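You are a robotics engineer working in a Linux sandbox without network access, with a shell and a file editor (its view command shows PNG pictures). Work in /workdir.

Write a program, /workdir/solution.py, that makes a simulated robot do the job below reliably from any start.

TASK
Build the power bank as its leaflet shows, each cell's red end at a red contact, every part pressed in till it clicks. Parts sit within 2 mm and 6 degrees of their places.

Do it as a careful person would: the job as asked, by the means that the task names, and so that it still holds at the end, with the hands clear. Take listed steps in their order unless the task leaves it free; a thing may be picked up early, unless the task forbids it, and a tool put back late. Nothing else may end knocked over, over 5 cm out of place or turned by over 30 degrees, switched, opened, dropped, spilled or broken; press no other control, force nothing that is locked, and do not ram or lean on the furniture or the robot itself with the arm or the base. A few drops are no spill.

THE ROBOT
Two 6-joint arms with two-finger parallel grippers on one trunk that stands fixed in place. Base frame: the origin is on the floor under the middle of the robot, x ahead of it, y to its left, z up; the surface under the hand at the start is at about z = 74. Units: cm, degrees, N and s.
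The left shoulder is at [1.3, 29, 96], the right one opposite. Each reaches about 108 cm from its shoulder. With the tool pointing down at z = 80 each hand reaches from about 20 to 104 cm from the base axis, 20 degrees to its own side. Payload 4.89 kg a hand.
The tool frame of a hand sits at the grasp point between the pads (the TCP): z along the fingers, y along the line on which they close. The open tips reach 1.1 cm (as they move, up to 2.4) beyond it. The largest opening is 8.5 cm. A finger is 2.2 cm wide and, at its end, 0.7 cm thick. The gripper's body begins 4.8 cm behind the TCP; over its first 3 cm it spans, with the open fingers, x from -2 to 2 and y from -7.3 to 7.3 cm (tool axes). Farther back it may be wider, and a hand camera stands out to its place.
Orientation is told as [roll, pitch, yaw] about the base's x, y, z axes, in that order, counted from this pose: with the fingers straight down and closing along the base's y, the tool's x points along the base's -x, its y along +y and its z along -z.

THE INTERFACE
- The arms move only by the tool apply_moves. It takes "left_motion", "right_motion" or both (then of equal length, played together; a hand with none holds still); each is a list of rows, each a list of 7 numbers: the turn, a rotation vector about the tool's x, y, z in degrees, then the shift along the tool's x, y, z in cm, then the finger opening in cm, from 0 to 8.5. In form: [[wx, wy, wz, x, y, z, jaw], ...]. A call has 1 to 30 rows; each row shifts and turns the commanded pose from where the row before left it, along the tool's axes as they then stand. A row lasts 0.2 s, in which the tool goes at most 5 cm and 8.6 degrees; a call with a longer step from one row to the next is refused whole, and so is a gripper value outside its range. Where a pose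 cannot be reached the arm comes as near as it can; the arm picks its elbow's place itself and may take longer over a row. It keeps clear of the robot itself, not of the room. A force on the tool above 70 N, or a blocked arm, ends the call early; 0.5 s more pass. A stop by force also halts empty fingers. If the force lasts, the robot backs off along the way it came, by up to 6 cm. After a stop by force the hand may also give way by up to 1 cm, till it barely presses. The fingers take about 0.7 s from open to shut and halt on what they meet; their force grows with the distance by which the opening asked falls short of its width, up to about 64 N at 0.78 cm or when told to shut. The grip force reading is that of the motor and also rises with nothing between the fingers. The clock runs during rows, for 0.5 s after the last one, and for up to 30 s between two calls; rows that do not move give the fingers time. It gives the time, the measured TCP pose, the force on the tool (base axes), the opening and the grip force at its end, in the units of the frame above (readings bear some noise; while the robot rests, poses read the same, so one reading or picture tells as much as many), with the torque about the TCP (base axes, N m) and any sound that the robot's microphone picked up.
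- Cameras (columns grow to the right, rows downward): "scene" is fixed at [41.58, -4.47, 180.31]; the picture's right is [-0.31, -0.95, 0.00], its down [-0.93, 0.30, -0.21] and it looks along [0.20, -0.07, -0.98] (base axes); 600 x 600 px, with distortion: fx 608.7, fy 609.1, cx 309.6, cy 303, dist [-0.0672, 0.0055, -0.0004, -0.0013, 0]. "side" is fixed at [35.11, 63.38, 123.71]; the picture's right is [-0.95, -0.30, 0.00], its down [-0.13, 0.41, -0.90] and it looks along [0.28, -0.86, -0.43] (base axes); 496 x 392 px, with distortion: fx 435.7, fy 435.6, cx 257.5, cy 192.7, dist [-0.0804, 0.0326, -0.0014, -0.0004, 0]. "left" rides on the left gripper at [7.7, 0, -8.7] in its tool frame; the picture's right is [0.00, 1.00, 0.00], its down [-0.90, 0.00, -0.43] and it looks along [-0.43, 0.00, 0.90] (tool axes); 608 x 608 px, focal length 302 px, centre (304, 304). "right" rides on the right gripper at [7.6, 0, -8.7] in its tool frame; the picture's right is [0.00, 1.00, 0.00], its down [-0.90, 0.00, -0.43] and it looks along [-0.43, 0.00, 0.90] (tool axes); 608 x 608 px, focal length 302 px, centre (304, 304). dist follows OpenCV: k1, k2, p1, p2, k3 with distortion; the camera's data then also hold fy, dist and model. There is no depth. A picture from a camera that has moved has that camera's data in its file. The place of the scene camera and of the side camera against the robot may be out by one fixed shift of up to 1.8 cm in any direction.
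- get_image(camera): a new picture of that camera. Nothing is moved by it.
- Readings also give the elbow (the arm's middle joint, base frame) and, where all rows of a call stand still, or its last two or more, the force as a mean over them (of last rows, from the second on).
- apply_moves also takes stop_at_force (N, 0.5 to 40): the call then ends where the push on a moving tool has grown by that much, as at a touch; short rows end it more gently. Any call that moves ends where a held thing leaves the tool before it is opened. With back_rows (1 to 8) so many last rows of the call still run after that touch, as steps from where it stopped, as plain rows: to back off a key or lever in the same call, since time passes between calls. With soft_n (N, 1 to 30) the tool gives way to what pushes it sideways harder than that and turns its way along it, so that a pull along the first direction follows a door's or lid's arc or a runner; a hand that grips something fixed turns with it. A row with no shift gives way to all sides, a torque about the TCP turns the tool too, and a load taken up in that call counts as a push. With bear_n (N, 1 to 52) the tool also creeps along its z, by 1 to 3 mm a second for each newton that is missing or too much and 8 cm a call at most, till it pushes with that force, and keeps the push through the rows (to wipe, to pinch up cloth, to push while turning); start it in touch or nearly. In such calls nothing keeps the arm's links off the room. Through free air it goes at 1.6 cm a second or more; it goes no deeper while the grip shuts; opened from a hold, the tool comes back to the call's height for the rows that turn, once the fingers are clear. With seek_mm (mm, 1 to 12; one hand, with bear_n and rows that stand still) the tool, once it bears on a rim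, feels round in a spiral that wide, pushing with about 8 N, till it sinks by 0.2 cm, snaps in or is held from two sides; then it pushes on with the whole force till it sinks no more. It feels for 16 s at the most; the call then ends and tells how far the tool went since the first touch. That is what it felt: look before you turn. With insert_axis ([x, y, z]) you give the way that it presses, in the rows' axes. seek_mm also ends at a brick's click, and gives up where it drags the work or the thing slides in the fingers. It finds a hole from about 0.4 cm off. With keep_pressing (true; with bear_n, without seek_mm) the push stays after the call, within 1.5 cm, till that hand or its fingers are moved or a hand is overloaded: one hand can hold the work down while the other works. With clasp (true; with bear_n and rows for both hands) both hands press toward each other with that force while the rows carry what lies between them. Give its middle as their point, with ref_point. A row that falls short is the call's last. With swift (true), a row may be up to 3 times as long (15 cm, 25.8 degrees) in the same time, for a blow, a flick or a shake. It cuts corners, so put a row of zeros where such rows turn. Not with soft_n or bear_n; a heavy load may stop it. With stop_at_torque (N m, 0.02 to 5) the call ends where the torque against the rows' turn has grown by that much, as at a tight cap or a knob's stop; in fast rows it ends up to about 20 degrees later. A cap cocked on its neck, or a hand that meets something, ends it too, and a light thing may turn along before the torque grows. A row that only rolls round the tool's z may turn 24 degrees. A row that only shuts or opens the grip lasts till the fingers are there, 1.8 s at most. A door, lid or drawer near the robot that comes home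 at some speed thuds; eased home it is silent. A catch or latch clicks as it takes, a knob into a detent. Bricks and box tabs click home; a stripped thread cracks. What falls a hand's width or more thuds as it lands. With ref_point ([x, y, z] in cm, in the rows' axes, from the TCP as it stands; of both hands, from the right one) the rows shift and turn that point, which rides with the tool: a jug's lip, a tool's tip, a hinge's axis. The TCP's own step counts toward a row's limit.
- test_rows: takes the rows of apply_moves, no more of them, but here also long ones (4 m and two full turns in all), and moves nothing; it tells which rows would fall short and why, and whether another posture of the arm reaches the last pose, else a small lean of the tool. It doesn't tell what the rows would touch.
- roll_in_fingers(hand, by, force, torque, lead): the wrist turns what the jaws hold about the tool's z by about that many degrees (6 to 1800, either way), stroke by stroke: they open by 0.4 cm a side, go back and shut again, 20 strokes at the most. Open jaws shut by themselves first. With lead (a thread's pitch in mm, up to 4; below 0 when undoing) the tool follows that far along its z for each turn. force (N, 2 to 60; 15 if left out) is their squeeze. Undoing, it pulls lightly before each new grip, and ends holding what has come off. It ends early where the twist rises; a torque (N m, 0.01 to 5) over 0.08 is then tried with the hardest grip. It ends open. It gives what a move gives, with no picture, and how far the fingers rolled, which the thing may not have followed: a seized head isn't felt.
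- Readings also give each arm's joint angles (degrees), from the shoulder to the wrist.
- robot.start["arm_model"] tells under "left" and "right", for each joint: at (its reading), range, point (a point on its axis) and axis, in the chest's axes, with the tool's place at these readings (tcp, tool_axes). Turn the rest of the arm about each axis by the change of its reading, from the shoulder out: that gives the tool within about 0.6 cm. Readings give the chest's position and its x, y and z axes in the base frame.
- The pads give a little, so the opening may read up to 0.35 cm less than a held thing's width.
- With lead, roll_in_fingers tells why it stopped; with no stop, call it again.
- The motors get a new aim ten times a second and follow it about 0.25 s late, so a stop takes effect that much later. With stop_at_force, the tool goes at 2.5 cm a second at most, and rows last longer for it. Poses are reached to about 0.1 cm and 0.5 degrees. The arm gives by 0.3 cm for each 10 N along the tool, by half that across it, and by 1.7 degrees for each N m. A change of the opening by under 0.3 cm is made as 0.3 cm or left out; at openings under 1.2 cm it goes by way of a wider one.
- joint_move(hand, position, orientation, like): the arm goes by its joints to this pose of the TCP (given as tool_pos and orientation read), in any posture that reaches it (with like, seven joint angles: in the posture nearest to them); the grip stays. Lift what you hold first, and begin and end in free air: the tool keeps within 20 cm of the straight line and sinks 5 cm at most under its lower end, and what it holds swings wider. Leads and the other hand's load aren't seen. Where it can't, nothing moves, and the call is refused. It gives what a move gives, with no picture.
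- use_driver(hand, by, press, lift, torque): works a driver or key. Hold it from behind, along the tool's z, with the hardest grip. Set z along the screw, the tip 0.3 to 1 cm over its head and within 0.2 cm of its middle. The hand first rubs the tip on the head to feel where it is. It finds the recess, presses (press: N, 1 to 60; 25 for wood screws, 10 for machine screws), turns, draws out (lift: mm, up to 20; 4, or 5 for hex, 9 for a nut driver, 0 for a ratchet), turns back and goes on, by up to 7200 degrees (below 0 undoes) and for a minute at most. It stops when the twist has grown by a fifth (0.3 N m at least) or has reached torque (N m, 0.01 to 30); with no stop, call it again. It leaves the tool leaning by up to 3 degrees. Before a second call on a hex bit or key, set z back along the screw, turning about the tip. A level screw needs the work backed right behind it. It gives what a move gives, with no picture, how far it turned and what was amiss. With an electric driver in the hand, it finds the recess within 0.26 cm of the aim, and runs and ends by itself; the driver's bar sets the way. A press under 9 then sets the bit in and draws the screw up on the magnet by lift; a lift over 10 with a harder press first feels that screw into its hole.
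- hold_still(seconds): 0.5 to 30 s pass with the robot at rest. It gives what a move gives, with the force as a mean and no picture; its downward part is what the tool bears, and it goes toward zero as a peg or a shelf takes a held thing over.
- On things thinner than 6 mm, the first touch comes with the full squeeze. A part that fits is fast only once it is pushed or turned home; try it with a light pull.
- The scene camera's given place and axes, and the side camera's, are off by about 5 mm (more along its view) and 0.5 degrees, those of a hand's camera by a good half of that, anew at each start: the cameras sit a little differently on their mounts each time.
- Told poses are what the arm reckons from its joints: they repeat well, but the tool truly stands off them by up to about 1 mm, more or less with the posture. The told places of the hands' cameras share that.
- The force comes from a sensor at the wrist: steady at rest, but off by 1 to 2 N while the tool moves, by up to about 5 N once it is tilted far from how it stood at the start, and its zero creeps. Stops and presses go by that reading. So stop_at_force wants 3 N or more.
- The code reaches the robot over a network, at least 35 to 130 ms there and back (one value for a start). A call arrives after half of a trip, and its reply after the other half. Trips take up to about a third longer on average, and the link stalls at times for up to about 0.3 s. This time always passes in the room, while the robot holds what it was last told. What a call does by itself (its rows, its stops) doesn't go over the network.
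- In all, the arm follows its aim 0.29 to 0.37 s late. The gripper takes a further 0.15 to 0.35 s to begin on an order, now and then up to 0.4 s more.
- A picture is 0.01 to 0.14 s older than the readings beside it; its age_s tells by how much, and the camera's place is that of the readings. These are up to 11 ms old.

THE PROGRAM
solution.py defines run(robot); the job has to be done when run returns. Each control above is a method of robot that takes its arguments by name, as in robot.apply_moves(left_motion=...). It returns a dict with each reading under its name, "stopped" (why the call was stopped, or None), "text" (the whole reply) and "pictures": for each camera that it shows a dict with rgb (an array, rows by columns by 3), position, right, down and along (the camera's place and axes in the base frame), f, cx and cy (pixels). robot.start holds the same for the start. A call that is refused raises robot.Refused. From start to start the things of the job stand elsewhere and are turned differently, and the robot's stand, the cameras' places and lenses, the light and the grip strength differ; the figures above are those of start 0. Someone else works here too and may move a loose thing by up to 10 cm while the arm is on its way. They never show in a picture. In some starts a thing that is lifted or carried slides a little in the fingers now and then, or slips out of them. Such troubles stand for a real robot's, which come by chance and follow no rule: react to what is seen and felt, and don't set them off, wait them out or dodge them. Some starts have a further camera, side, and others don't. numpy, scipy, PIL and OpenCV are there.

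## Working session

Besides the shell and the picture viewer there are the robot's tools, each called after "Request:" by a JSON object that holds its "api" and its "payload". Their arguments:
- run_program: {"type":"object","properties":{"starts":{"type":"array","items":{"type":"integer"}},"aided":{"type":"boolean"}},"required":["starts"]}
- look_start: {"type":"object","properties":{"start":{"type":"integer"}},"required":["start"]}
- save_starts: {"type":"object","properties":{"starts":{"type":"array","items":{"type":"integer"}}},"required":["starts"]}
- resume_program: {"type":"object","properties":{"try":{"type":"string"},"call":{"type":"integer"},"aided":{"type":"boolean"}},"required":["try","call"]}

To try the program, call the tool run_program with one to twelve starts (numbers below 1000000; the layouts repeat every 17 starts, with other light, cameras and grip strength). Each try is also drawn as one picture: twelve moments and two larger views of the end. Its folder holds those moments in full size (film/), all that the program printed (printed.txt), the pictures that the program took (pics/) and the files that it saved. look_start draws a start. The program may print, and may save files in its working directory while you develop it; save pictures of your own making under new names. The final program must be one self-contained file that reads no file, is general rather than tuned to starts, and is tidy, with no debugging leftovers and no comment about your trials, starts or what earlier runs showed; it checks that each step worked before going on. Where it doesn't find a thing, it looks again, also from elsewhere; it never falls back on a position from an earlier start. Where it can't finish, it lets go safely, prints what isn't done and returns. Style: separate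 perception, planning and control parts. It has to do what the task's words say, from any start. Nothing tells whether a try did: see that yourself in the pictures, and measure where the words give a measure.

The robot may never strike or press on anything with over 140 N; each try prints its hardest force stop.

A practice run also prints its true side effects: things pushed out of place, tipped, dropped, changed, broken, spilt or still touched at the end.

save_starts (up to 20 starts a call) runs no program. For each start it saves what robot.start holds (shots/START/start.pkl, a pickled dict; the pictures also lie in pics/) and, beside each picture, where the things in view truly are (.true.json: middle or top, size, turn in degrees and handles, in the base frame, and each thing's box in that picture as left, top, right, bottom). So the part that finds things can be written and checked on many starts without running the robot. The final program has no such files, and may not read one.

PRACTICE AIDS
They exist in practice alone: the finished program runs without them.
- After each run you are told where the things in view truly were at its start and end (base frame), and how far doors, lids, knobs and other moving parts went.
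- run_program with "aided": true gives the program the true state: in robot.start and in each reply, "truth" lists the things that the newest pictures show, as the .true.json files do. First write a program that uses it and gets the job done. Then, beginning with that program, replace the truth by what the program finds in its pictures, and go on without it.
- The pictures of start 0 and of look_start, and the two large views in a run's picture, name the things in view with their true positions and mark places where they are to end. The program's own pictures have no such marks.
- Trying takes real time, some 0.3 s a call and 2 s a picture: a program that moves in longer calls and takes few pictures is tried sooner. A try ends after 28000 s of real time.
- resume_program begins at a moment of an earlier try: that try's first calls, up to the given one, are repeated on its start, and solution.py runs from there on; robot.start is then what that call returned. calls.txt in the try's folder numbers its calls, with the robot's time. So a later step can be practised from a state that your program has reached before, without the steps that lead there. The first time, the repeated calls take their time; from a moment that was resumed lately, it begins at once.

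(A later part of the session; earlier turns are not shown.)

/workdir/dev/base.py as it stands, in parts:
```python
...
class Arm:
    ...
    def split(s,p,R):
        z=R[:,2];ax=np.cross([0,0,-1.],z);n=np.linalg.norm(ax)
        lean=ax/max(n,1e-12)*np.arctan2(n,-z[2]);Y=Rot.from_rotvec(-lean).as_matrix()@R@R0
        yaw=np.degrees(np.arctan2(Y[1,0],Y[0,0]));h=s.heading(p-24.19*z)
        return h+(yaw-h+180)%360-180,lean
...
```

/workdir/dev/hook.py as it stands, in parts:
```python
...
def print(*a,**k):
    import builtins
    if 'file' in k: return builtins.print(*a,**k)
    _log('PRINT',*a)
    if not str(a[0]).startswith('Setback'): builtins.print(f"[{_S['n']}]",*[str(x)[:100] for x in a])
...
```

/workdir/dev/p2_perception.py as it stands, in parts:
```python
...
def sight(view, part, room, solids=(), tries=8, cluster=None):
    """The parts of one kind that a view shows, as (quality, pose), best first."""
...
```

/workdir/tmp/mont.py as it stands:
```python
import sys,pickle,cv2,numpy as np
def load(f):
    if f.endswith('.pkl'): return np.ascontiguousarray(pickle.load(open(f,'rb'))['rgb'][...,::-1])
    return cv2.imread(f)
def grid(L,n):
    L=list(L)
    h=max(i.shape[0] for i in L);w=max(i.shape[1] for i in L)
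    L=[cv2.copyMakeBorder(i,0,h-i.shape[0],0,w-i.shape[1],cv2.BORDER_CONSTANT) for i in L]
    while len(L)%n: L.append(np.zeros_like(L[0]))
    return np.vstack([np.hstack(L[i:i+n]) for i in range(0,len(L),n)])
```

```bash
cd /workdir; for d in runs/*; do echo "$d $(ls $d | wc -l) pics:$(ls $d/pics 2>/dev/null | wc -l) film:$(ls $d/film 2>/dev/null| wc -l)"; done; ls runs/021_start1 | head -30; cat tmp/lv.py tmp/st.py tmp/show.py tmp/sumlog.py tmp/ctx.sh; df -h . ; nproc; free -g
```

```text
runs/002_start0 24 pics:0 film:0
runs/003_start16 45 pics:0 film:0
runs/004_start16 52 pics:0 film:0
runs/005_start16 13 pics:0 film:0
runs/006_start16 13 pics:0 film:0
runs/007_start12 20 pics:0 film:0
runs/007_start16 22 pics:0 film:0
runs/007_start4 20 pics:0 film:0
runs/007_start9 20 pics:0 film:0
runs/008_start16 26 pics:0 film:0
runs/009_start16 4 pics:0 film:0
runs/010_start16 4 pics:0 film:0
runs/011_start16 21 pics:0 film:0
runs/012_start16 17 pics:0 film:0
runs/013_start16 19 pics:0 film:0
runs/014_start16 26 pics:0 film:0
runs/015_start16 41 pics:0 film:0
runs/016_start0 143 pics:0 film:0
runs/016_start1 134 pics:0 film:0
runs/016_start16 140 pics:0 film:0
runs/016_start2 61 pics:0 film:0
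runs/016_start3 287 pics:0 film:0
runs/016_start6 135 pics:0 film:0
runs/017_start2 214 pics:0 film:0
runs/017_start3 151 pics:0 film:0
runs/017_start4 242 pics:0 film:0
runs/017_start5 149 pics:0 film:0
runs/017_start7 164 pics:0 film:0
runs/017_start8 135 pics:0 film:0
runs/018_start8 27 pics:0 film:0
runs/019_start8 59 pics:0 film:0
runs/020_start10 298 pics:0 film:0
runs/020_start11 134 pics:0 film:0
runs/020_start12 108 pics:0 film:0
runs/020_start13 60 pics:0 film:0
runs/020_start14 91 pics:0 film:0
runs/020_start15 140 pics:0 film:0
runs/020_start2 135 pics:0 film:0
runs/020_start4 105 pics:0 film:0
runs/020_start9 143 pics:0 film:0
runs/021_start1 127 pics:0 film:0
runs/021_start11 141 pics:0 film:0
runs/021_start15 119 pics:0 film:0
runs/021_start2 107 pics:0 film:0
runs/021_start6 119 pics:0 film:0
runs/021_start7 127 pics:0 film:0
runs/021_start8 129 pics:0 film:0
runs/021_start9 132 pics:0 film:0
calls.txt
drops.json
film.png
log.txt
printed.txt
room.pkl
solution.py
state0.pkl
state1.pkl
v104.pkl
v114.pkl
v117.pkl
v119.pkl
v12.pkl
v127.pkl
v129.pkl
v131.pkl
v133.pkl
v135.pkl
v137.pkl
v139.pkl
v14.pkl
v141.pkl
v149.pkl
v151.pkl
v153.pkl
v155.pkl
v157.pkl
v159.pkl
v161.pkl
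from pt import *
import json,os,re
_M={}
def pic(run,n):
    d=f'/workdir/runs/{run}'
    if run not in _M:
        P=sorted((int(os.path.basename(f).split('_')[0]),f) for f in glob.glob(d+'/pics/*.png'));P=[f for k,f in P if k]
        N=sorted(int(os.path.basename(f)[1:-4]) for f in glob.glob(d+'/v*.pkl'));_M[run]=dict(zip(N[::-1],P[::-1]))
    return _M[run][n]
def LV(run,n):
    f=pic(run,n);m=pickle.load(open(f'/workdir/runs/{run}/v{n}.pkl','rb'));p=json.load(open(f[:-3]+'json'));p['rgb']=cv2.imread(f)[...,::-1]
    e=Eye();e.white=m['white'];e.correction=m['corr'];v=View(p,e,m['hand'],m['opening'],74);v.truth=m['truth'];v.load=[];v.m=m;v.n=n;return v
import pickle,numpy as np
exec(''.join(open(f'/workdir/dev/{n}.py').read() for n in ('p1_model','p2_perception','p3_planning','p4_control')))
def ST(run,k):
    st=pickle.load(open(f'/workdir/runs/{run}/state{k}.pkl','rb'))
    sc=Scene();r=sc.room;sh=r.bare.shape;r.__dict__.update(st['room']);r.bare=np.unpackbits(r.bare)[:sh[0]*sh[1]].reshape(sh)>0
    P={s.part.name:s.part for s in LEAFLET};sc.loose={P[n]:v for n,v in st['loose'].items() if n in P};sc.bank=st['bank'];sc.done=LEAFLET[:st['done']]
    start={'chest position':[0,0,0],'arm_model':{s:{'point':[x[4]]} for s,x in zip(('right','left'),st['arms'])}}
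    return sc,{s:Reach(start,s,r) for s in ('right','left')},st
def f(T): return f'({T[0,3]:.2f},{T[1,3]:.2f},{T[2,3]:.2f}) y{yaw_of(T):.1f} p{pitch_of(T):.1f} r{roll_of(T):.1f}'
"""show.py run:call[:cx,cy,half] ... -> a.png"""
from lv import *
from mont import grid
ims=[]
for a in sys.argv[1:]:
    r,n,*c=a.split(':');f=pic(r,int(n));im=cv2.imread(f)
    if c: x,y,h=map(int,c[0].split(','));im=im[max(0,y-h):y+h,max(0,x-h):x+h]
    im=cv2.resize(im,(400,400),interpolation=cv2.INTER_CUBIC);cv2.putText(im,a,(4,14),0,0.45,(0,255,255),1);ims.append(im)
while len(ims)%min(4,len(ims)): ims.append(ims[0]*0)
cv2.imwrite('/workdir/tmp/a.png',grid(ims,min(4,len(ims))))
"""sumlog.py runprefix: snap forces, odd fits, slips"""
import sys,re,glob,numpy as np
for d in sorted(glob.glob(f'/workdir/runs/{sys.argv[1]}*')):
    T={int(l.split()[0]):float(l.split()[1]) for l in open(d+'/calls.txt')}
    L=open(d+'/log.txt').read().split('\n');step='';sn=[];odd=[];fm=0;g=0
    for l in L:
        if not l: continue
        n=int(l[1:l.index(']')])
        if '=====' in l: step=l.split()[2];fm=0;nm=l.split()[-2][:3]
        m=re.search(r'tip (\S+) F \[(.*?)\] w (\S+) (\S+)',l)
        if m:
            F=eval(m[2]);fm=max(fm,F[2])
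            if 'snap' in l: sn.append(f'{nm}{fm:.0f}')
            if float(m[4])<2: g=n
            if 'left the tool' in l: odd.append(f'[{n}]SLIP {nm} tip{m[1]}')
        m=re.search(r'fit (.*?) \[.*?\] (\(.*?\)).*?\[(.*?)\] err \[(.*?)\] (\S+) tilt (\d+)(.*)',l)
        if m:
            e=np.array(m[4].split(),float);s=np.array(m[3].split(),float);y=float(m[5]);t=int(m[6])
            if np.abs(e).max()>0.27 or s.min()<0.5 or (abs(y)>2.5 and 'button' not in m[1]) or (t>3 and m[1]!='cell'): odd.append(f'[{n}]{m[1].split()[-1]}{"H" if "inhand" in l else ""} e{e} y{y} t{t} s{s.min()}')
    print(d[-11:],' '.join(sn));print('   ',' '.join(odd)[:int(sys.argv[2]) if len(sys.argv)>2 else 700])
#!/bin/bash
# ctx.sh run from to
awk -v a=$2 -v b=$3 '{n=substr($1,2)+0; if(n>=a&&n<=b) print}' /workdir/runs/$1/log.txt | sed -e 's/, /,/g' -e 's/  */ /g' | cut -c1-${4:-170}
Filesystem      Size  Used Avail Use% Mounted on
/dev/vda        252G  1.9G   80G   3% /
2
               total        used        free      shared  buff/cache   available
Mem:               3           0           3           0           0           3
Swap:              0           0           0
```

View /workdir/tmp/a.png

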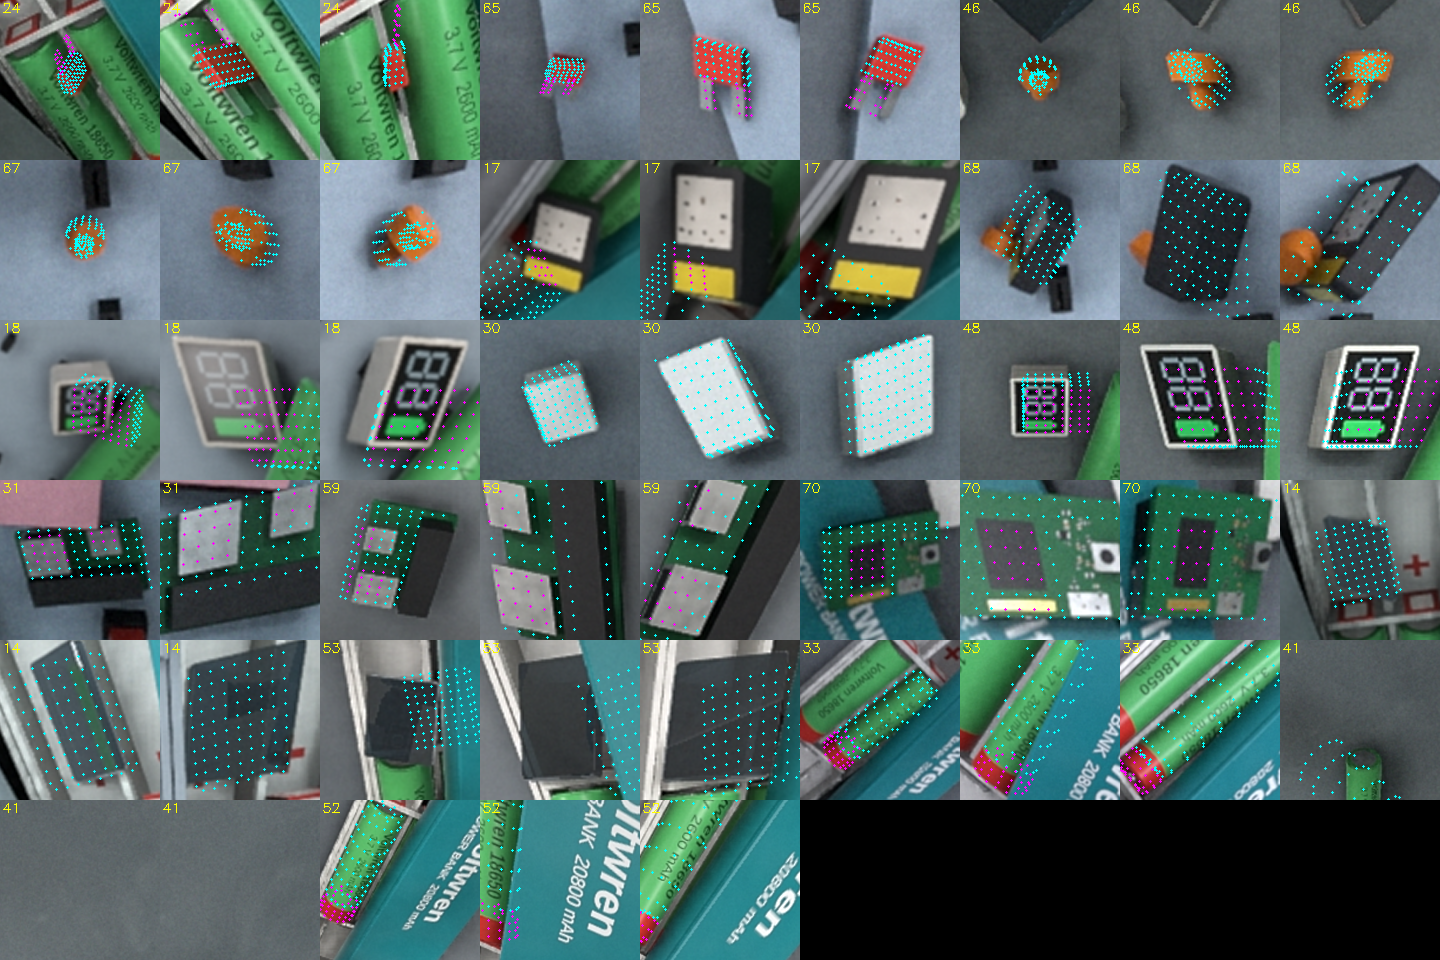

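```bash
cd /workdir; python3 - <<'E'
import json,glob,numpy as np
from collections import defaultdict
R=defaultdict(list)
for f in sorted(glob.glob('runs/021*/drops.json')):
    for r in json.load(open(f)):
        t=r['truth']
        if 'tilt' in t:
            B=np.array(r['bank']);l=np.linalg.inv(B)@np.r_[t['centre'],1]
            R[r['part']].append(f"{'L' if r['lean'] else 'u'}{t['tilt']}/z{t['centre'][2]-74:.1f}/d{np.linalg.norm(np.array(t['centre'][:2])-r['drop'][:2]):.0f}{'B' if abs(l[0])<10 and abs(l[1])<3.5 else ''}")
for k,v in R.items(): print(k,' '.join(sorted(v,reverse=True)))
E
grep -h "left the tool" runs/0{16,17,20,21}*/log.txt | cut -c1-200; cat tmp/pt.py; python3 - <<'E'
import json,glob
r=json.load(open(sorted(glob.glob('/workdir/runs/021*/drops.json'))[0]))[0];print(r['truth'])
E
```

```text
grey middle shell u25/z2.2/d1 u24/z2.2/d0 u22/z2.1/d1 u20/z2.1/d1B u18/z2.1/d0B u17/z2.2/d0B
top cover u26/z1.7/d0 u25/z1.7/d0 u24/z1.6/d1 u23/z1.6/d0B u23/z1.6/d0 u22/z1.6/d0 u20/z1.9/d0
cell u96/z0.9/d6 u9/z0.9/d0 u7/z1.2/d9B u63/z2.2/d1B u32/z1.6/d0 u26/z0.9/d0 u20/z0.9/d0 u2/z1.2/d1B u12/z0.9/d0 u11/z1.4/d1 u11/z1.4/d0 L96/z0.9/d2 L32/z1.6/d2 L2/z0.9/d3 L11/z0.9/d3
window pane u25/z1.5/d0B u0/z0.1/d0 L34/z1.0/d1B L0/z0.6/d7 L0/z0.1/d8 L0/z0.1/d1 L0/z0.1/d0
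fuse u90/z0.7/d3 u90/z0.7/d1 u90/z0.2/d2 u90/z0.2/d2 u90/z0.2/d1 u89/z1.8/d2B L90/z1.0/d2 L90/z0.5/d3 L90/z0.5/d1 L90/z0.2/d5 L90/z0.2/d3 L90/z0.2/d1
power button u56/z1.0/d1 L90/z0.6/d1 L180/z1.1/d9 L180/z1.1/d0 L180/z0.6/d8
torch module u7/z0.6/d0 u23/z2.9/d0B u162/z0.8/d3 u0/z0.9/d0 L90/z1.6/d11
display u90/z1.4/d3 u90/z0.9/d4 u14/z1.2/d0 u0/z0.5/d0 L90/z0.9/d9 L62/z2.7/d1B L180/z0.4/d4
control board u43/z1.3/d3B u25/z2.1/d3 u174/z0.9/d3 u0/z1.0/d1 u0/z1.0/d0 L18/z0.9/d4 L174/z0.4/d6
[104] l 6 [45.92, -9.5, 80.48] [0.0, -0.1, -92.7] tip 4.07 F [0.0, -0.7, 0.0] w 1.41 0.0  stopped in row 5 (left hand): the held thing left the tool; the commanded pose is now the measured one
[104] PRINT Setback: the left arm stopped: stopped in row 5 (left hand): the held thing left the tool; the commanded pose is now the measured one
[146] l 3 [71.41, 7.16, 79.06] [0.1, -0.1, -95.5] tip 2.65 F [0.2, 0.2, 0.5] w 1.41 0.1  stopped in row 3 (left hand): the held thing left the tool; the commanded pose is now the measured one
[146] PRINT Setback: the left arm stopped: stopped in row 3 (left hand): the held thing left the tool; the commanded pose is now the measured one
[312] r 24 [68.92, 13.44, 82.09] [-0.1, 0.0, 64.2] tip 5.68 F [-0.7, 0.0, -0.2] w 1.41 0.1  stopped in row 4 (right hand): the held thing left the tool; the commanded pose is now the measured one
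[312] PRINT Setback: the right arm stopped: stopped in row 4 (right hand): the held thing left the tool; the commanded pose is now the measured one
[325] r 3 [72.23, 16.03, 79.23] [-0.1, 0.0, 84.2] tip 2.82 F [-0.4, -0.3, -0.7] w 1.41 0.1  stopped in row 3 (right hand): the held thing left the tool; the commanded pose is now the measured one
[325] PRINT Setback: the right arm stopped: stopped in row 3 (right hand): the held thing left the tool; the commanded pose is now the measured one
[384] r 3 [72.08, -23.56, 78.31] [0.2, -0.1, -90.5] tip 1.98 F [-0.5, 0.3, 1.6] w 3.47 0.4  stopped in row 3 (right hand): the held thing left the tool; the commanded pose is now the measured one
[384] PRINT Setback: the right arm stopped: stopped in row 3 (right hand): the held thing left the tool; the commanded pose is now the measured one
[77] l 6 [40.95, -22.07, 93.97] [0.1, 0.2, -89.9] tip 17.56 F [0.1, 0.1, -0.2] w 1.36 0.0 thud stopped in row 6 (left hand): the held thing left the tool; the commanded pose is now the measured one
[77] PRINT Setback: the left arm stopped: stopped in row 6 (left hand): the held thing left the tool; the commanded pose is now the measured one
[153] l 3 [61.72, 2.27, 79.12] [0.0, 0.0, -89.8] tip 2.71 F [0.1, 0.3, -0.2] w 1.4 0.1  stopped in row 3 (left hand): the held thing left the tool; the commanded pose is now the measured one
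[153] PRINT Setback: the left arm stopped: stopped in row 3 (left hand): the held thing left the tool; the commanded pose is now the measured one
[258] r 20 [47.13, -32.46, 80.26] [-0.1, 0.0, 4.7] tip 4.11 F [-0.5, -0.7, 0.3] w 4.76 0.1  stopped in row 7 (right hand): the held thing left the tool; the commanded pose is now the measured one
[258] PRINT Setback: the right arm stopped: stopped in row 7 (right hand): the held thing left the tool; the commanded pose is now the measured one
[655] r 2 [35.35, -23.0, 82.1] [-0.1, -0.3, -94.6] tip 5.69 F [-0.2, -0.9, 0.3] w 0.81 0.1  stopped in row 2 (right hand): the held thing left the tool; the commanded pose is now the measured one
[655] PRINT Setback: the right arm stopped: stopped in row 2 (right hand): the held thing left the tool; the commanded pose is now the measured one
[207] r 7 [34.76, -18.15, 80.51] [0.3, 0.1, -90.1] tip 4.43 F [-0.1, -0.8, -0.1] w 4.76 0.1  stopped in row 5 (right hand): the held thing left the tool; the commanded pose is now the measured one
[207] PRINT Setback: the right arm stopped: stopped in row 5 (right hand): the held thing left the tool; the commanded pose is now the measured one
[337] r 3 [80.1, 6.69, 78.96] [0.0, 0.0, -89.9] tip 2.62 F [0.4, 0.1, -0.8] w 1.44 0.0  stopped in row 3 (right hand): the held thing left the tool; the commanded pose is now the measured one
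[337] PRINT Setback: the right arm stopped: stopped in row 3 (right hand): the held thing left the tool; the commanded pose is now the measured one
[401] r 3 [87.0, -3.42, 78.43] [0.3, 0.0, 102.9] tip 2.09 F [0.5, 0.0, -1.4] w 1.44 0.0  stopped in row 3 (right hand): the held thing left the tool; the commanded pose is now the measured one
[401] PRINT Setback: the right arm stopped: stopped in row 3 (right hand): the held thing left the tool; the commanded pose is now the measured one
[567] r 14 [52.76, -18.63, 81.51] [0.0, -0.1, -93.6] tip 5.16 F [0.9, -0.2, -0.6] w 1.92 0.1  stopped in row 10 (right hand): the held thing left the tool; the commanded pose is now the measured one
[567] PRINT Setback: the right arm stopped: stopped in row 10 (right hand): the held thing left the tool; the commanded pose is now the measured one
[459] r 3 [43.41, -7.92, 80.76] [0.3, 0.0, -91.1] tip 4.43 F [-0.9, 0.3, 2.1] w 0.21 0.1  stopped in row 3 (right hand): the held thing left the tool; the commanded pose is now the measured one
[459] PRINT Setback: the right arm stopped: stopped in row 3 (right hand): the held thing left the tool; the commanded pose is now the measured one
[129] l 8 [46.6, 6.86, 79.96] [0.5, 0.2, -90.0] tip 3.62 F [0.0, -0.9, 0.0] w 1.44 0.1  stopped in row 6 (left hand): the held thing left the tool; the commanded pose is now the measured one
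[129] PRINT Setback: the left arm stopped: stopped in row 6 (left hand): the held thing left the tool; the commanded pose is now the measured one
[275] r 26 [68.01, -7.97, 81.62] [-0.2, -0.3, 70.4] tip 5.28 F [0.0, -0.1, -0.1] w 1.41 0.1  stopped in row 4 (right hand): the held thing left the tool; the commanded pose is now the measured one
[275] PRINT Setback: the right arm stopped: stopped in row 4 (right hand): the held thing left the tool; the commanded pose is now the measured one
[175] l 10 [47.89, -17.03, 79.73] [0.3, -0.1, -90.7] tip 3.38 F [0.2, -0.1, 0.0] w 1.84 0.1  stopped in row 8 (left hand): the held thing left the tool; the commanded pose is now the measured one
[175] PRINT Setback: the left arm stopped: stopped in row 8 (left hand): the held thing left the tool; the commanded pose is now the measured one
[459] r 14 [56.31, -17.23, 81.22] [-0.1, 0.1, 68.2] tip 5.13 F [-0.1, 0.1, 0.5] w 4.71 0.2  stopped in row 10 (right hand): the held thing left the tool; the commanded pose is now the measured one
[459] PRINT Setback: the right arm stopped: stopped in row 10 (right hand): the held thing left the tool; the commanded pose is now the measured one
[210] r 3 [80.14, -34.35, 77.86] [0.3, -0.1, -97.0] tip 1.51 F [0.1, -0.1, 1.1] w 1.79 0.6  stopped in row 3 (right hand): the held thing left the tool; the commanded pose is now the measured one
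[210] PRINT X the right arm stopped: stopped in row 3 (right hand): the held thing left the tool; the commanded pose is now the measured one
[330] r 9 [52.83, -9.83, 79.97] [-0.1, 0.1, -96.9] tip 3.73 F [0.3, 0.4, -0.3] w 3.65 0.1  stopped in row 9 (right hand): the held thing left the tool; the commanded pose is now the measured one
[330] PRINT X the right arm stopped: stopped in row 9 (right hand): the held thing left the tool; the commanded pose is now the measured one
[256] r 3 [79.46, -7.37, 79.28] [-0.3, 0.1, -98.2] tip 2.93 F [-0.5, 0.1, -1.4] w 1.73 0.1  stopped in row 3 (right hand): the held thing left the tool; the commanded pose is now the measured one
[256] PRINT X the right arm stopped: stopped in row 3 (right hand): the held thing left the tool; the commanded pose is now the measured one
[168] r 20 [52.09, -8.45, 80.8] [0.0, 0.1, -58.8] tip 4.46 F [-0.3, 0.8, -0.2] w 1.45 0.1  stopped in row 16 (right hand): the held thing left the tool; the commanded pose is now the measured one
[168] PRINT X the right arm stopped: stopped in row 16 (right hand): the held thing left the tool; the commanded pose is now the measured one
[291] r 19 [66.47, -11.24, 80.52] [0.2, -13.2, -82.2] tip 4.17 F [-0.3, 0.1, -0.4] w 1.85 0.0  stopped in row 5 (right hand): the held thing left the tool; the commanded pose is now the measured one
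[291] PRINT X the right arm stopped: stopped in row 5 (right hand): the held thing left the tool; the commanded pose is now the measured one
[69] l 3 [60.97, 3.11, 78.97] [0.1, 0.1, 3.3] tip 2.63 F [-0.2, -0.4, -0.3] w 1.41 0.0  stopped in row 3 (left hand): the held thing left the tool; the commanded pose is now the measured one
[69] PRINT Setback: the left arm stopped: stopped in row 3 (left hand): the held thing left the tool; the commanded pose is now the measured one
[155] r 3 [80.05, -41.26, 77.92] [0.3, 0.0, -120.0] tip 1.82 F [0.0, 0.4, -0.1] w 4.64 0.1  stopped in row 3 (right hand): the held thing left the tool; the commanded pose is now the measured one
[155] PRINT X the right arm stopped: stopped in row 3 (right hand): the held thing left the tool; the commanded pose is now the measured one
import sys,pickle,glob,time,importlib.util
src=open('/workdir/dev/p1_model.py').read()+open('/workdir/dev/p2_perception.py').read()
open('/workdir/tmp/_pp.py','w').write(src)
from _pp import *
from mont import grid
np.set_printoptions(precision=2,suppress=True,linewidth=170)
CAL=np.array([0.096,-0.049,0.137,-0.139,0.157,-0.017])
EY={}
def eye(s,h):
    if (s,h) not in EY:
        e=Eye();EY[s,h]=e;mk(pickle.load(open(f'/workdir/runs/007_start{s}/sv_{h}0.pkl','rb')),e)
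        if (s,h)==(16,'r'): e.correction=twist(np.r_[CAL[3:],CAL[:3]])
    return EY[s,h]
def mk(p,e):
    H=frame(*p['tcp']);H[:3,:3]=p['R']@np.diag([-1,1,-1]);v=View(p,e,H,p['width'],74);v.truth=p['truth'];return v
def V(f,h='r'):
    f='/workdir/runs/'+f+'.pkl';s=int(f.split('start')[1].split('/')[0]);return mk(pickle.load(open(f,'rb')),eye(s,h))
NAMES={WHITE:'white bottom',GREY:'grey middle',CELL:'lithium',TORCH:'torch',BOARD:'control',FUSE:'fuse',DISPLAY:'charge',COVER:'top cover',PANE:'pane',BUTTON:'button'}
def truths(v,part):
    return [frame(t['centre'][0],t['centre'][1],t['centre'][2] if part is CELL else t['centre'][2]-t['size'][2]/2,t['yaw']) for t in v.truth if NAMES[part] in t['name']]
def draw(v,part,pose,solids=(),zoom=None,size=600,gain=110):
    o=Outline(v,part,pose,solids,2.5);off,tr=o.edges()
    P=o.pixels if len(o.pixels) else np.array([[304,304.]])
    c=(P.max(0)+P.min(0))/2;z=zoom or size/((P.max(0)-P.min(0)).max()+24)
    A=np.array([[z,0,size/2-z*c[0]],[0,z,size/2-z*c[1]]])
    im=cv2.warpAffine(np.clip((v.image[...,::-1]*gain),0,255).astype(np.uint8),A,(size,size),flags=cv2.INTER_CUBIC)
    for p,n,f,t in zip(o.pixels,o.normals,off,tr):
        a=A@[*p,1];b=A@[*(p+n*f),1]
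        if t>0.1: cv2.line(im,tuple(int(x*8) for x in a),tuple(int(x*8) for x in b),(0,255,255),1,cv2.LINE_AA,3)
        cv2.circle(im,tuple(int(x*8) for x in a),9,(255,0,255) if t>0.1 else (255,100,0),-1,cv2.LINE_AA,3)
    return im
def fmt(T): return f'({T[0,3]:.2f},{T[1,3]:.2f},{T[2,3]:.2f}) y{yaw_of(T):.1f} p{pitch_of(T):.1f}'
def alltruth(s):
    import json
    T={}
    for f in glob.glob(f'/workdir/shots/{s}/pics/*.true.json'):
        for t in json.load(open(f))['things']: T[t['name'],tuple(t['centre'])]=t
    for f in glob.glob(f'/workdir/runs/007_start{s}/*.pkl'):
        for t in pickle.load(open(f,'rb'))['truth']: T[t['name'],tuple(t['centre'])]=t
    return list(T.values())
{'name': 'grey middle shell', 'centre': [42.0, -7.9, 76.1], 'size': [18.6, 5.1, 2.4], 'yaw': -91.0, 'tilt': 20, 'foot_top_z': [74.0, 78.3]}
```

View /workdir/runs/020_start9/film.png

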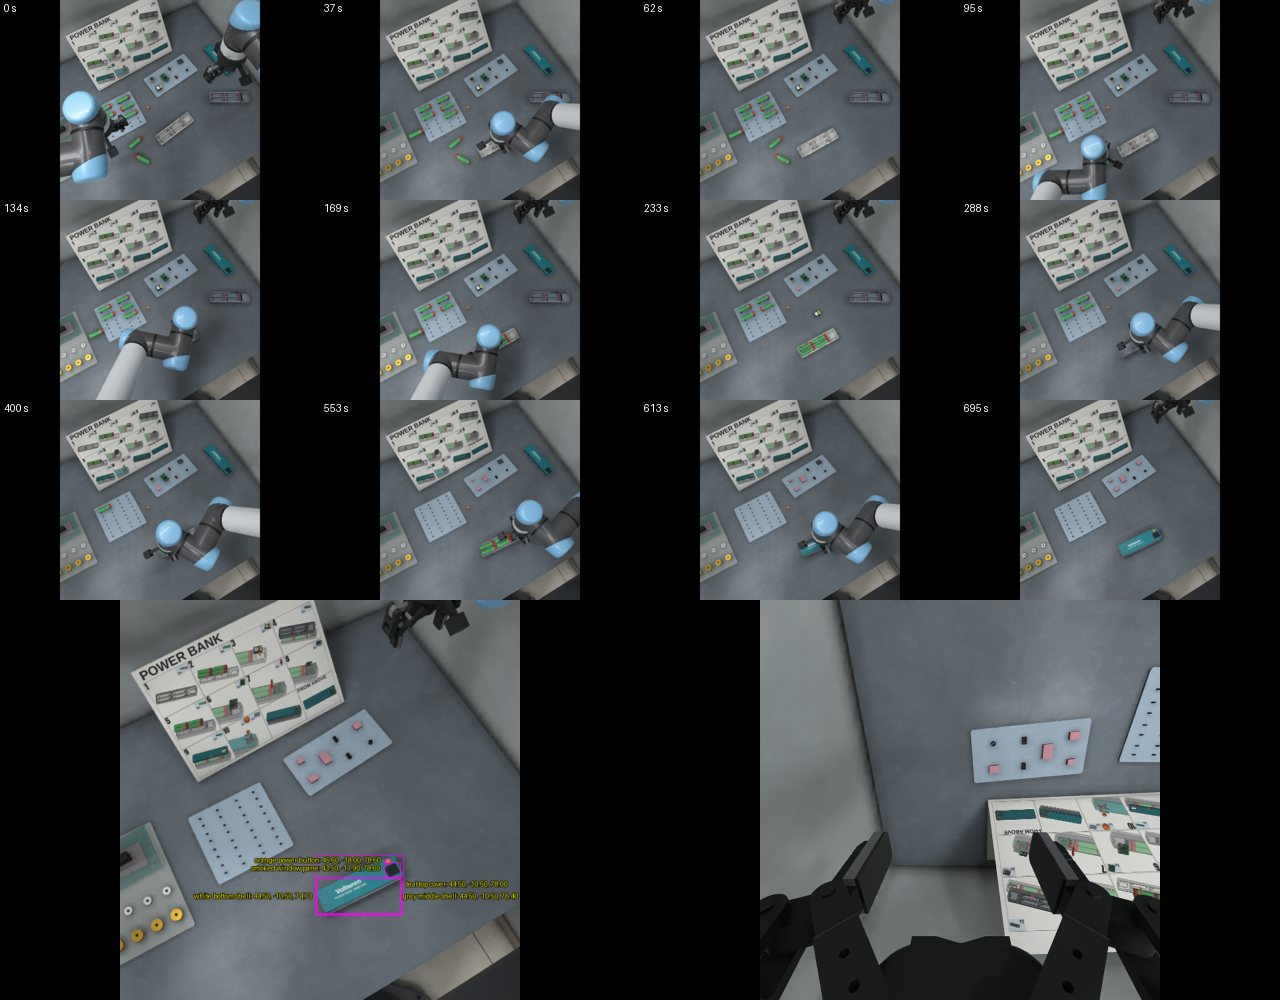

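```bash
cd /workdir
python3 - <<'E'
import re,glob,numpy as np
from collections import defaultdict
G=defaultdict(list);B=defaultdict(list)
for d in sorted(glob.glob('runs/020*')+glob.glob('runs/017*')):
    step=''
    for l in open(d+'/log.txt'):
        if '=====' in l: step=l.split()[2]
        m=re.search(r'fit (.*?) \[(.*?)\] (\(.*?\)).*?\[(.*?)\] err \[(.*?)\] (\S+) tilt (\d+)(.*)',l)
        if m:
            e=np.array(m[5].split(),float);s=np.array(m[4].split(),float).min()
            k=(m[1].split()[-2][:5] if ' ' in m[1] else m[1])+('H' if 'inhand' in l else '')+str(len(m[2].split(',')))
            (G if np.abs(e[:2]).max()<0.3 else B)[k].append(s)
for k in sorted(G): print(k,len(G[k]),np.percentile(G[k],[0,2,10,50]).round(2),'| bad',len(B[k]),np.sort(B[k])[::-1][:8])
E
grep -n "" runs/020_start9/log.txt | sed -n 60,112p | sed -e 's/, /,/g' -e 's/  */ /g' | cut -c1-150
```

```text
botto1 220 [0.68 0.77 0.82 0.86] | bad 0 []
botto2 28 [0.82 0.83 0.85 0.87] | bad 2 [0.86 0.81]
botto6 2 [0.78 0.78 0.78 0.8 ] | bad 0 []
botto8 28 [0.81 0.81 0.82 0.84] | bad 0 []
cell1 207 [0.65 0.69 0.71 0.77] | bad 17 [0.79 0.78 0.78 0.78 0.77 0.76 0.74 0.73]
cell2 122 [0.66 0.68 0.69 0.73] | bad 16 [0.78 0.75 0.74 0.74 0.73 0.73 0.73 0.72]
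cellH1 119 [0.47 0.49 0.55 0.62] | bad 7 [0.62 0.59 0.59 0.58 0.57 0.55 0.53]
contr1 18 [0.66 0.67 0.7  0.77] | bad 0 []
contr2 9 [0.55 0.56 0.59 0.69] | bad 0 []
contrH1 9 [0.52 0.52 0.53 0.62] | bad 0 []
display1 18 [0.89 0.89 0.91 0.92] | bad 0 []
display2 9 [0.88 0.88 0.89 0.9 ] | bad 0 []
displayH1 9 [0.85 0.85 0.86 0.87] | bad 0 []
fuse1 26 [0.44 0.47 0.54 0.92] | bad 0 []
fuse2 20 [0.34 0.36 0.82 0.88] | bad 8 [0.51 0.49 0.39 0.34 0.2  0.17 0.1  0.08]
fuseH1 42 [0.71 0.74 0.76 0.83] | bad 0 []
middl1 333 [0.42 0.69 0.76 0.82] | bad 11 [0.6  0.59 0.58 0.58 0.56 0.55 0.54 0.53]
middl2 24 [0.73 0.74 0.76 0.8 ] | bad 0 []
middlH1 31 [0.71 0.75 0.78 0.8 ] | bad 0 []
power1 16 [0.93 0.93 0.94 0.94] | bad 0 []
power2 8 [0.84 0.84 0.86 0.88] | bad 0 []
powerH1 8 [0.66 0.66 0.67 0.72] | bad 0 []
top1 74 [0.64 0.76 0.78 0.85] | bad 0 []
top2 9 [0.76 0.76 0.77 0.81] | bad 0 []
topH1 15 [0.63 0.68 0.8  0.82] | bad 1 [0.52]
torch1 28 [0.88 0.89 0.91 0.93] | bad 0 []
torch2 15 [0.88 0.88 0.88 0.91] | bad 0 []
torchH1 14 [0.84 0.84 0.85 0.87] | bad 0 []
windo1 8 [0.59 0.6  0.63 0.69] | bad 0 []
windo2 10 [0.68 0.68 0.69 0.74] | bad 0 []
60:[71] l 19 [43.94,-11.39,78.82] [-0.1,0.0,-90.1] tip 2.47 F [0.1,0.0,0.2] w 1.84 15.7 
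61:[72] fit cell [72] (43.93,-11.29,76.72) y-90.2 p-0.3 r-0.1 [0.59] err [0.03 0.11 0.02] -0.2 tilt 0 inhand (-0.10,-0.01,-2.10) y-0.1 p-0.3 r0.0
62:[72] fit white bottom shell [72] (45.02,-10.00,73.93) y-90.2 p-0.0 r-0.0 [0.84] err [ 0.12 0.1 -0.02] -0.2 tilt 0 
63:[73] l 2 [43.92,-11.44,78.88] [0.2,0.5,-90.2] tip 2.53 F [0.3,0.2,-0.1] w 1.84 15.5 
64:[74] l 2 [43.95,-11.46,78.77] [0.1,0.5,-90.2] tip 2.42 F [0.0,-0.3,0.2] w 1.84 16.3 
65:[75] l 3 [43.96,-11.48,78.77] [0.1,0.5,-90.2] tip 2.42 F [0.0,-0.2,0.0] w 1.84 15.8 
66:[76] l 3 [43.94,-11.49,78.74] [0.1,0.5,-90.2] tip 2.39 F [-0.1,0.0,-0.2] w 1.84 16.3 
67:[77] l 1 [43.92,-11.49,78.51] [0.1,0.5,-90.2] tip 2.16 F [0.4,0.2,-0.1] w 1.84 16.5 
68:[78] l 1 [43.89,-11.49,78.3] [0.1,0.5,-90.2] tip 1.95 F [0.1,0.4,0.2] w 1.84 15.8 
69:[79] l 3 [43.89,-11.48,78.29] [0.0,0.2,-89.8] tip 1.95 F [0.0,0.1,0.6] w 2.24 0.0 
70:[80] l 4 [43.93,-11.47,80.83] [0.0,0.1,-89.8] tip 4.49 F [0.0,0.3,-0.2] w 2.24 0.0 
71:[81] fit cell [81] (43.90,-11.54,75.69) y-89.7 p-1.0 r0.0 [0.69] err [ 0.1 -0.14 -0.21] 0.3 tilt 4 
72:[81] fit white bottom shell [81] (45.02,-10.01,73.91) y-90.1 p-0.0 r0.0 [0.84] err [ 0.12 0.09 -0.04] -0.1 tilt 0 
73:[82] l 2 [43.93,-11.47,80.84] [0.0,0.1,-89.8] tip 4.51 F [0.0,0.1,0.0] w 0.0 38.5 
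74:[83] l 3 [43.93,-11.47,80.84] [0.0,0.1,-89.8] tip 4.51 F [0.0,0.1,0.0] w 0.0 38.8 
75:[84] l 2 [43.88,-11.38,79.15] [0.0,0.1,-89.8] tip 2.82 F [0.4,-0.4,2.5] w 0.0 44.6 
76:[85] l 1 [43.9,-11.43,79.02] [0.0,0.0,-89.8] tip 2.69 F [-0.3,0.5,5.0] w 0.0 44.7 
77:[86] l 1 [43.91,-11.46,78.83] [0.0,0.1,-89.9] tip 2.50 F [-0.1,-0.7,7.0] w 0.0 44.7 
78:[87] l 1 [43.93,-11.43,78.51] [0.0,-0.1,-89.9] tip 2.18 F [-0.2,-2.3,5.7] w 0.0 45.1 snap 
79:[88] l 3 [43.93,-11.41,80.83] [0.0,0.1,-89.8] tip 4.50 F [0.1,0.1,-0.4] w 0.0 39.0 
80:[89] l 3 [43.85,-18.42,80.11] [-0.1,0.2,-90.4] tip 3.82 F [0.3,0.5,0.4] w 3.0 0.1 
81:[90] fit white bottom shell [90] (45.03,-9.98,73.88) y-90.2 p-0.0 r0.0 [0.85] err [ 0.13 0.12 -0.07] -0.2 tilt 0 
82:[90] fit cell [90] (43.90,-11.34,75.07) y-89.8 p-0.0 r-0.0 [0.79] err [ 0.1 0.06 -0.13] 0.2 tilt 2 
83:[90] ===== 1 cell t=120.4
84:[91] l 8 [55.67,-0.26,80.37] [0.1,-0.2,-77.6] tip 4.08 F [0.0,-0.3,0.4] w 3.0 0.0 
85:[92] sight cell 92 0.83 (54.15,6.42,74.92) y-77. | 0.74 (67.16,2.22,74.92) y-90
86:[93] l 4 [54.18,6.42,79.74] [-0.2,-0.1,-77.6] tip 3.45 F [0.1,0.0,0.3] w 3.0 0.0 
87:[94] fit cell [92,94] (54.15,6.42,74.87) y-77.8 p-0.4 r-0.1 [0.83 0.75] err [ 0.05 0.12 -0.03] 0.2 tilt 0 
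88:[95] l 3 [54.16,6.42,76.91] [-0.2,-0.1,-77.6] tip 0.62 F [-0.2,-0.2,0.6] w 3.0 0.1 
89:[96] l 3 [54.16,6.42,76.91] [-0.2,-0.1,-77.6] tip 0.56 F [0.1,-0.1,0.8] w 1.84 18.4 
90:[97] l 3 [54.15,6.43,78.45] [-0.2,-0.1,-77.6] tip 2.10 F [0.0,0.1,-0.5] w 1.84 18.3 
91:[98] l 8 [46.04,-11.39,79.33] [-0.1,0.1,-90.3] tip 2.98 F [0.1,-0.1,-0.2] w 1.84 17.4 
92:[99] fit cell [99] (46.06,-11.36,77.34) y-89.9 p-0.0 r-0.1 [0.59] err [ 0.06 0.14 -0.06] 0.1 tilt 1 inhand (-0.03,0.03,-1.99) y0.4 p-0.1 r0.0
93:[99] fit white bottom shell [99] (45.03,-10.00,73.93) y-90.2 p-0.0 r0.0 [0.86] err [ 0.13 0.1 -0.02] -0.2 tilt 0 
94:[100] l 2 [46.09,-11.4,79.32] [-0.1,0.1,-90.8] tip 2.97 F [0.2,0.0,-0.1] w 1.84 17.9 
95:[101] l 2 [46.14,-11.44,78.61] [-0.1,0.1,-90.8] tip 2.26 F [-0.3,0.5,0.1] w 1.84 17.6 
96:[102] l 1 [46.13,-11.43,78.4] [-0.1,0.1,-90.8] tip 2.05 F [-0.2,0.0,0.0] w 1.84 18.2 
97:[103] l 1 [46.12,-11.42,78.22] [-0.1,0.1,-90.8] tip 1.87 F [-0.3,0.9,0.9] w 1.84 17.9 
98:[104] l 3 [46.12,-11.41,78.18] [-0.1,0.1,-90.8] tip 1.84 F [-0.1,0.5,0.6] w 2.2 0.1 
99:[105] l 4 [46.1,-11.4,80.69] [-0.1,0.1,-90.8] tip 4.35 F [-0.1,-0.1,0.0] w 2.24 0.1 
100:[106] fit cell [106] (46.05,-11.45,75.70) y-90.9 p-0.6 r0.0 [0.71] err [ 0.05 0.05 -0.2 ] 0.1 tilt 1 
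101:[106] fit white bottom shell [106] (44.95,-10.00,73.92) y-90.3 p-0.0 r0.0 [0.85] err [ 0.05 0.1 -0.03] -0.3 tilt 0 
102:[107] l 2 [46.1,-11.4,80.86] [-0.1,0.1,-90.3] tip 4.53 F [0.0,0.1,0.4] w 0.0 40.7 
103:[108] l 3 [46.1,-11.39,80.85] [-0.1,0.1,-90.3] tip 4.52 F [0.0,0.3,0.3] w 0.0 40.8 
104:[109] l 2 [46.01,-11.38,79.14] [-0.1,0.1,-90.3] tip 2.81 F [0.1,0.2,0.7] w 0.0 40.7 
105:[110] l 1 [46.06,-11.38,79.04] [0.0,0.0,-90.3] tip 2.71 F [0.3,0.3,4.5] w 0.0 44.8 
106:[111] l 1 [46.09,-11.39,78.83] [0.0,0.1,-90.3] tip 2.50 F [-0.2,1.6,5.5] w 0.0 44.8 
107:[112] l 1 [46.09,-11.39,78.5] [0.0,0.1,-90.3] tip 2.17 F [-0.1,1.5,5.0] w 0.0 44.9 snap 
108:[113] l 3 [46.02,-11.42,80.84] [0.0,0.0,-90.3] tip 4.51 F [0.2,-0.2,0.2] w 0.0 41.0 
109:[114] l 3 [46.0,-18.43,80.02] [0.0,0.1,-90.3] tip 3.73 F [0.2,0.1,0.3] w 3.0 0.2 
110:[115] fit white bottom shell [115] (44.93,-10.01,73.91) y-90.3 p-0.0 r-0.0 [0.85] err [ 0.03 0.09 -0.04] -0.3 tilt 0 
111:[115] fit cell [115] (46.04,-11.38,75.09) y-91.1 p-0.0 r0.0 [0.77] err [ 0.04 0.12 -0.11] -0.1 tilt 6 
112:[115] ===== 2 cell t=150.2
```

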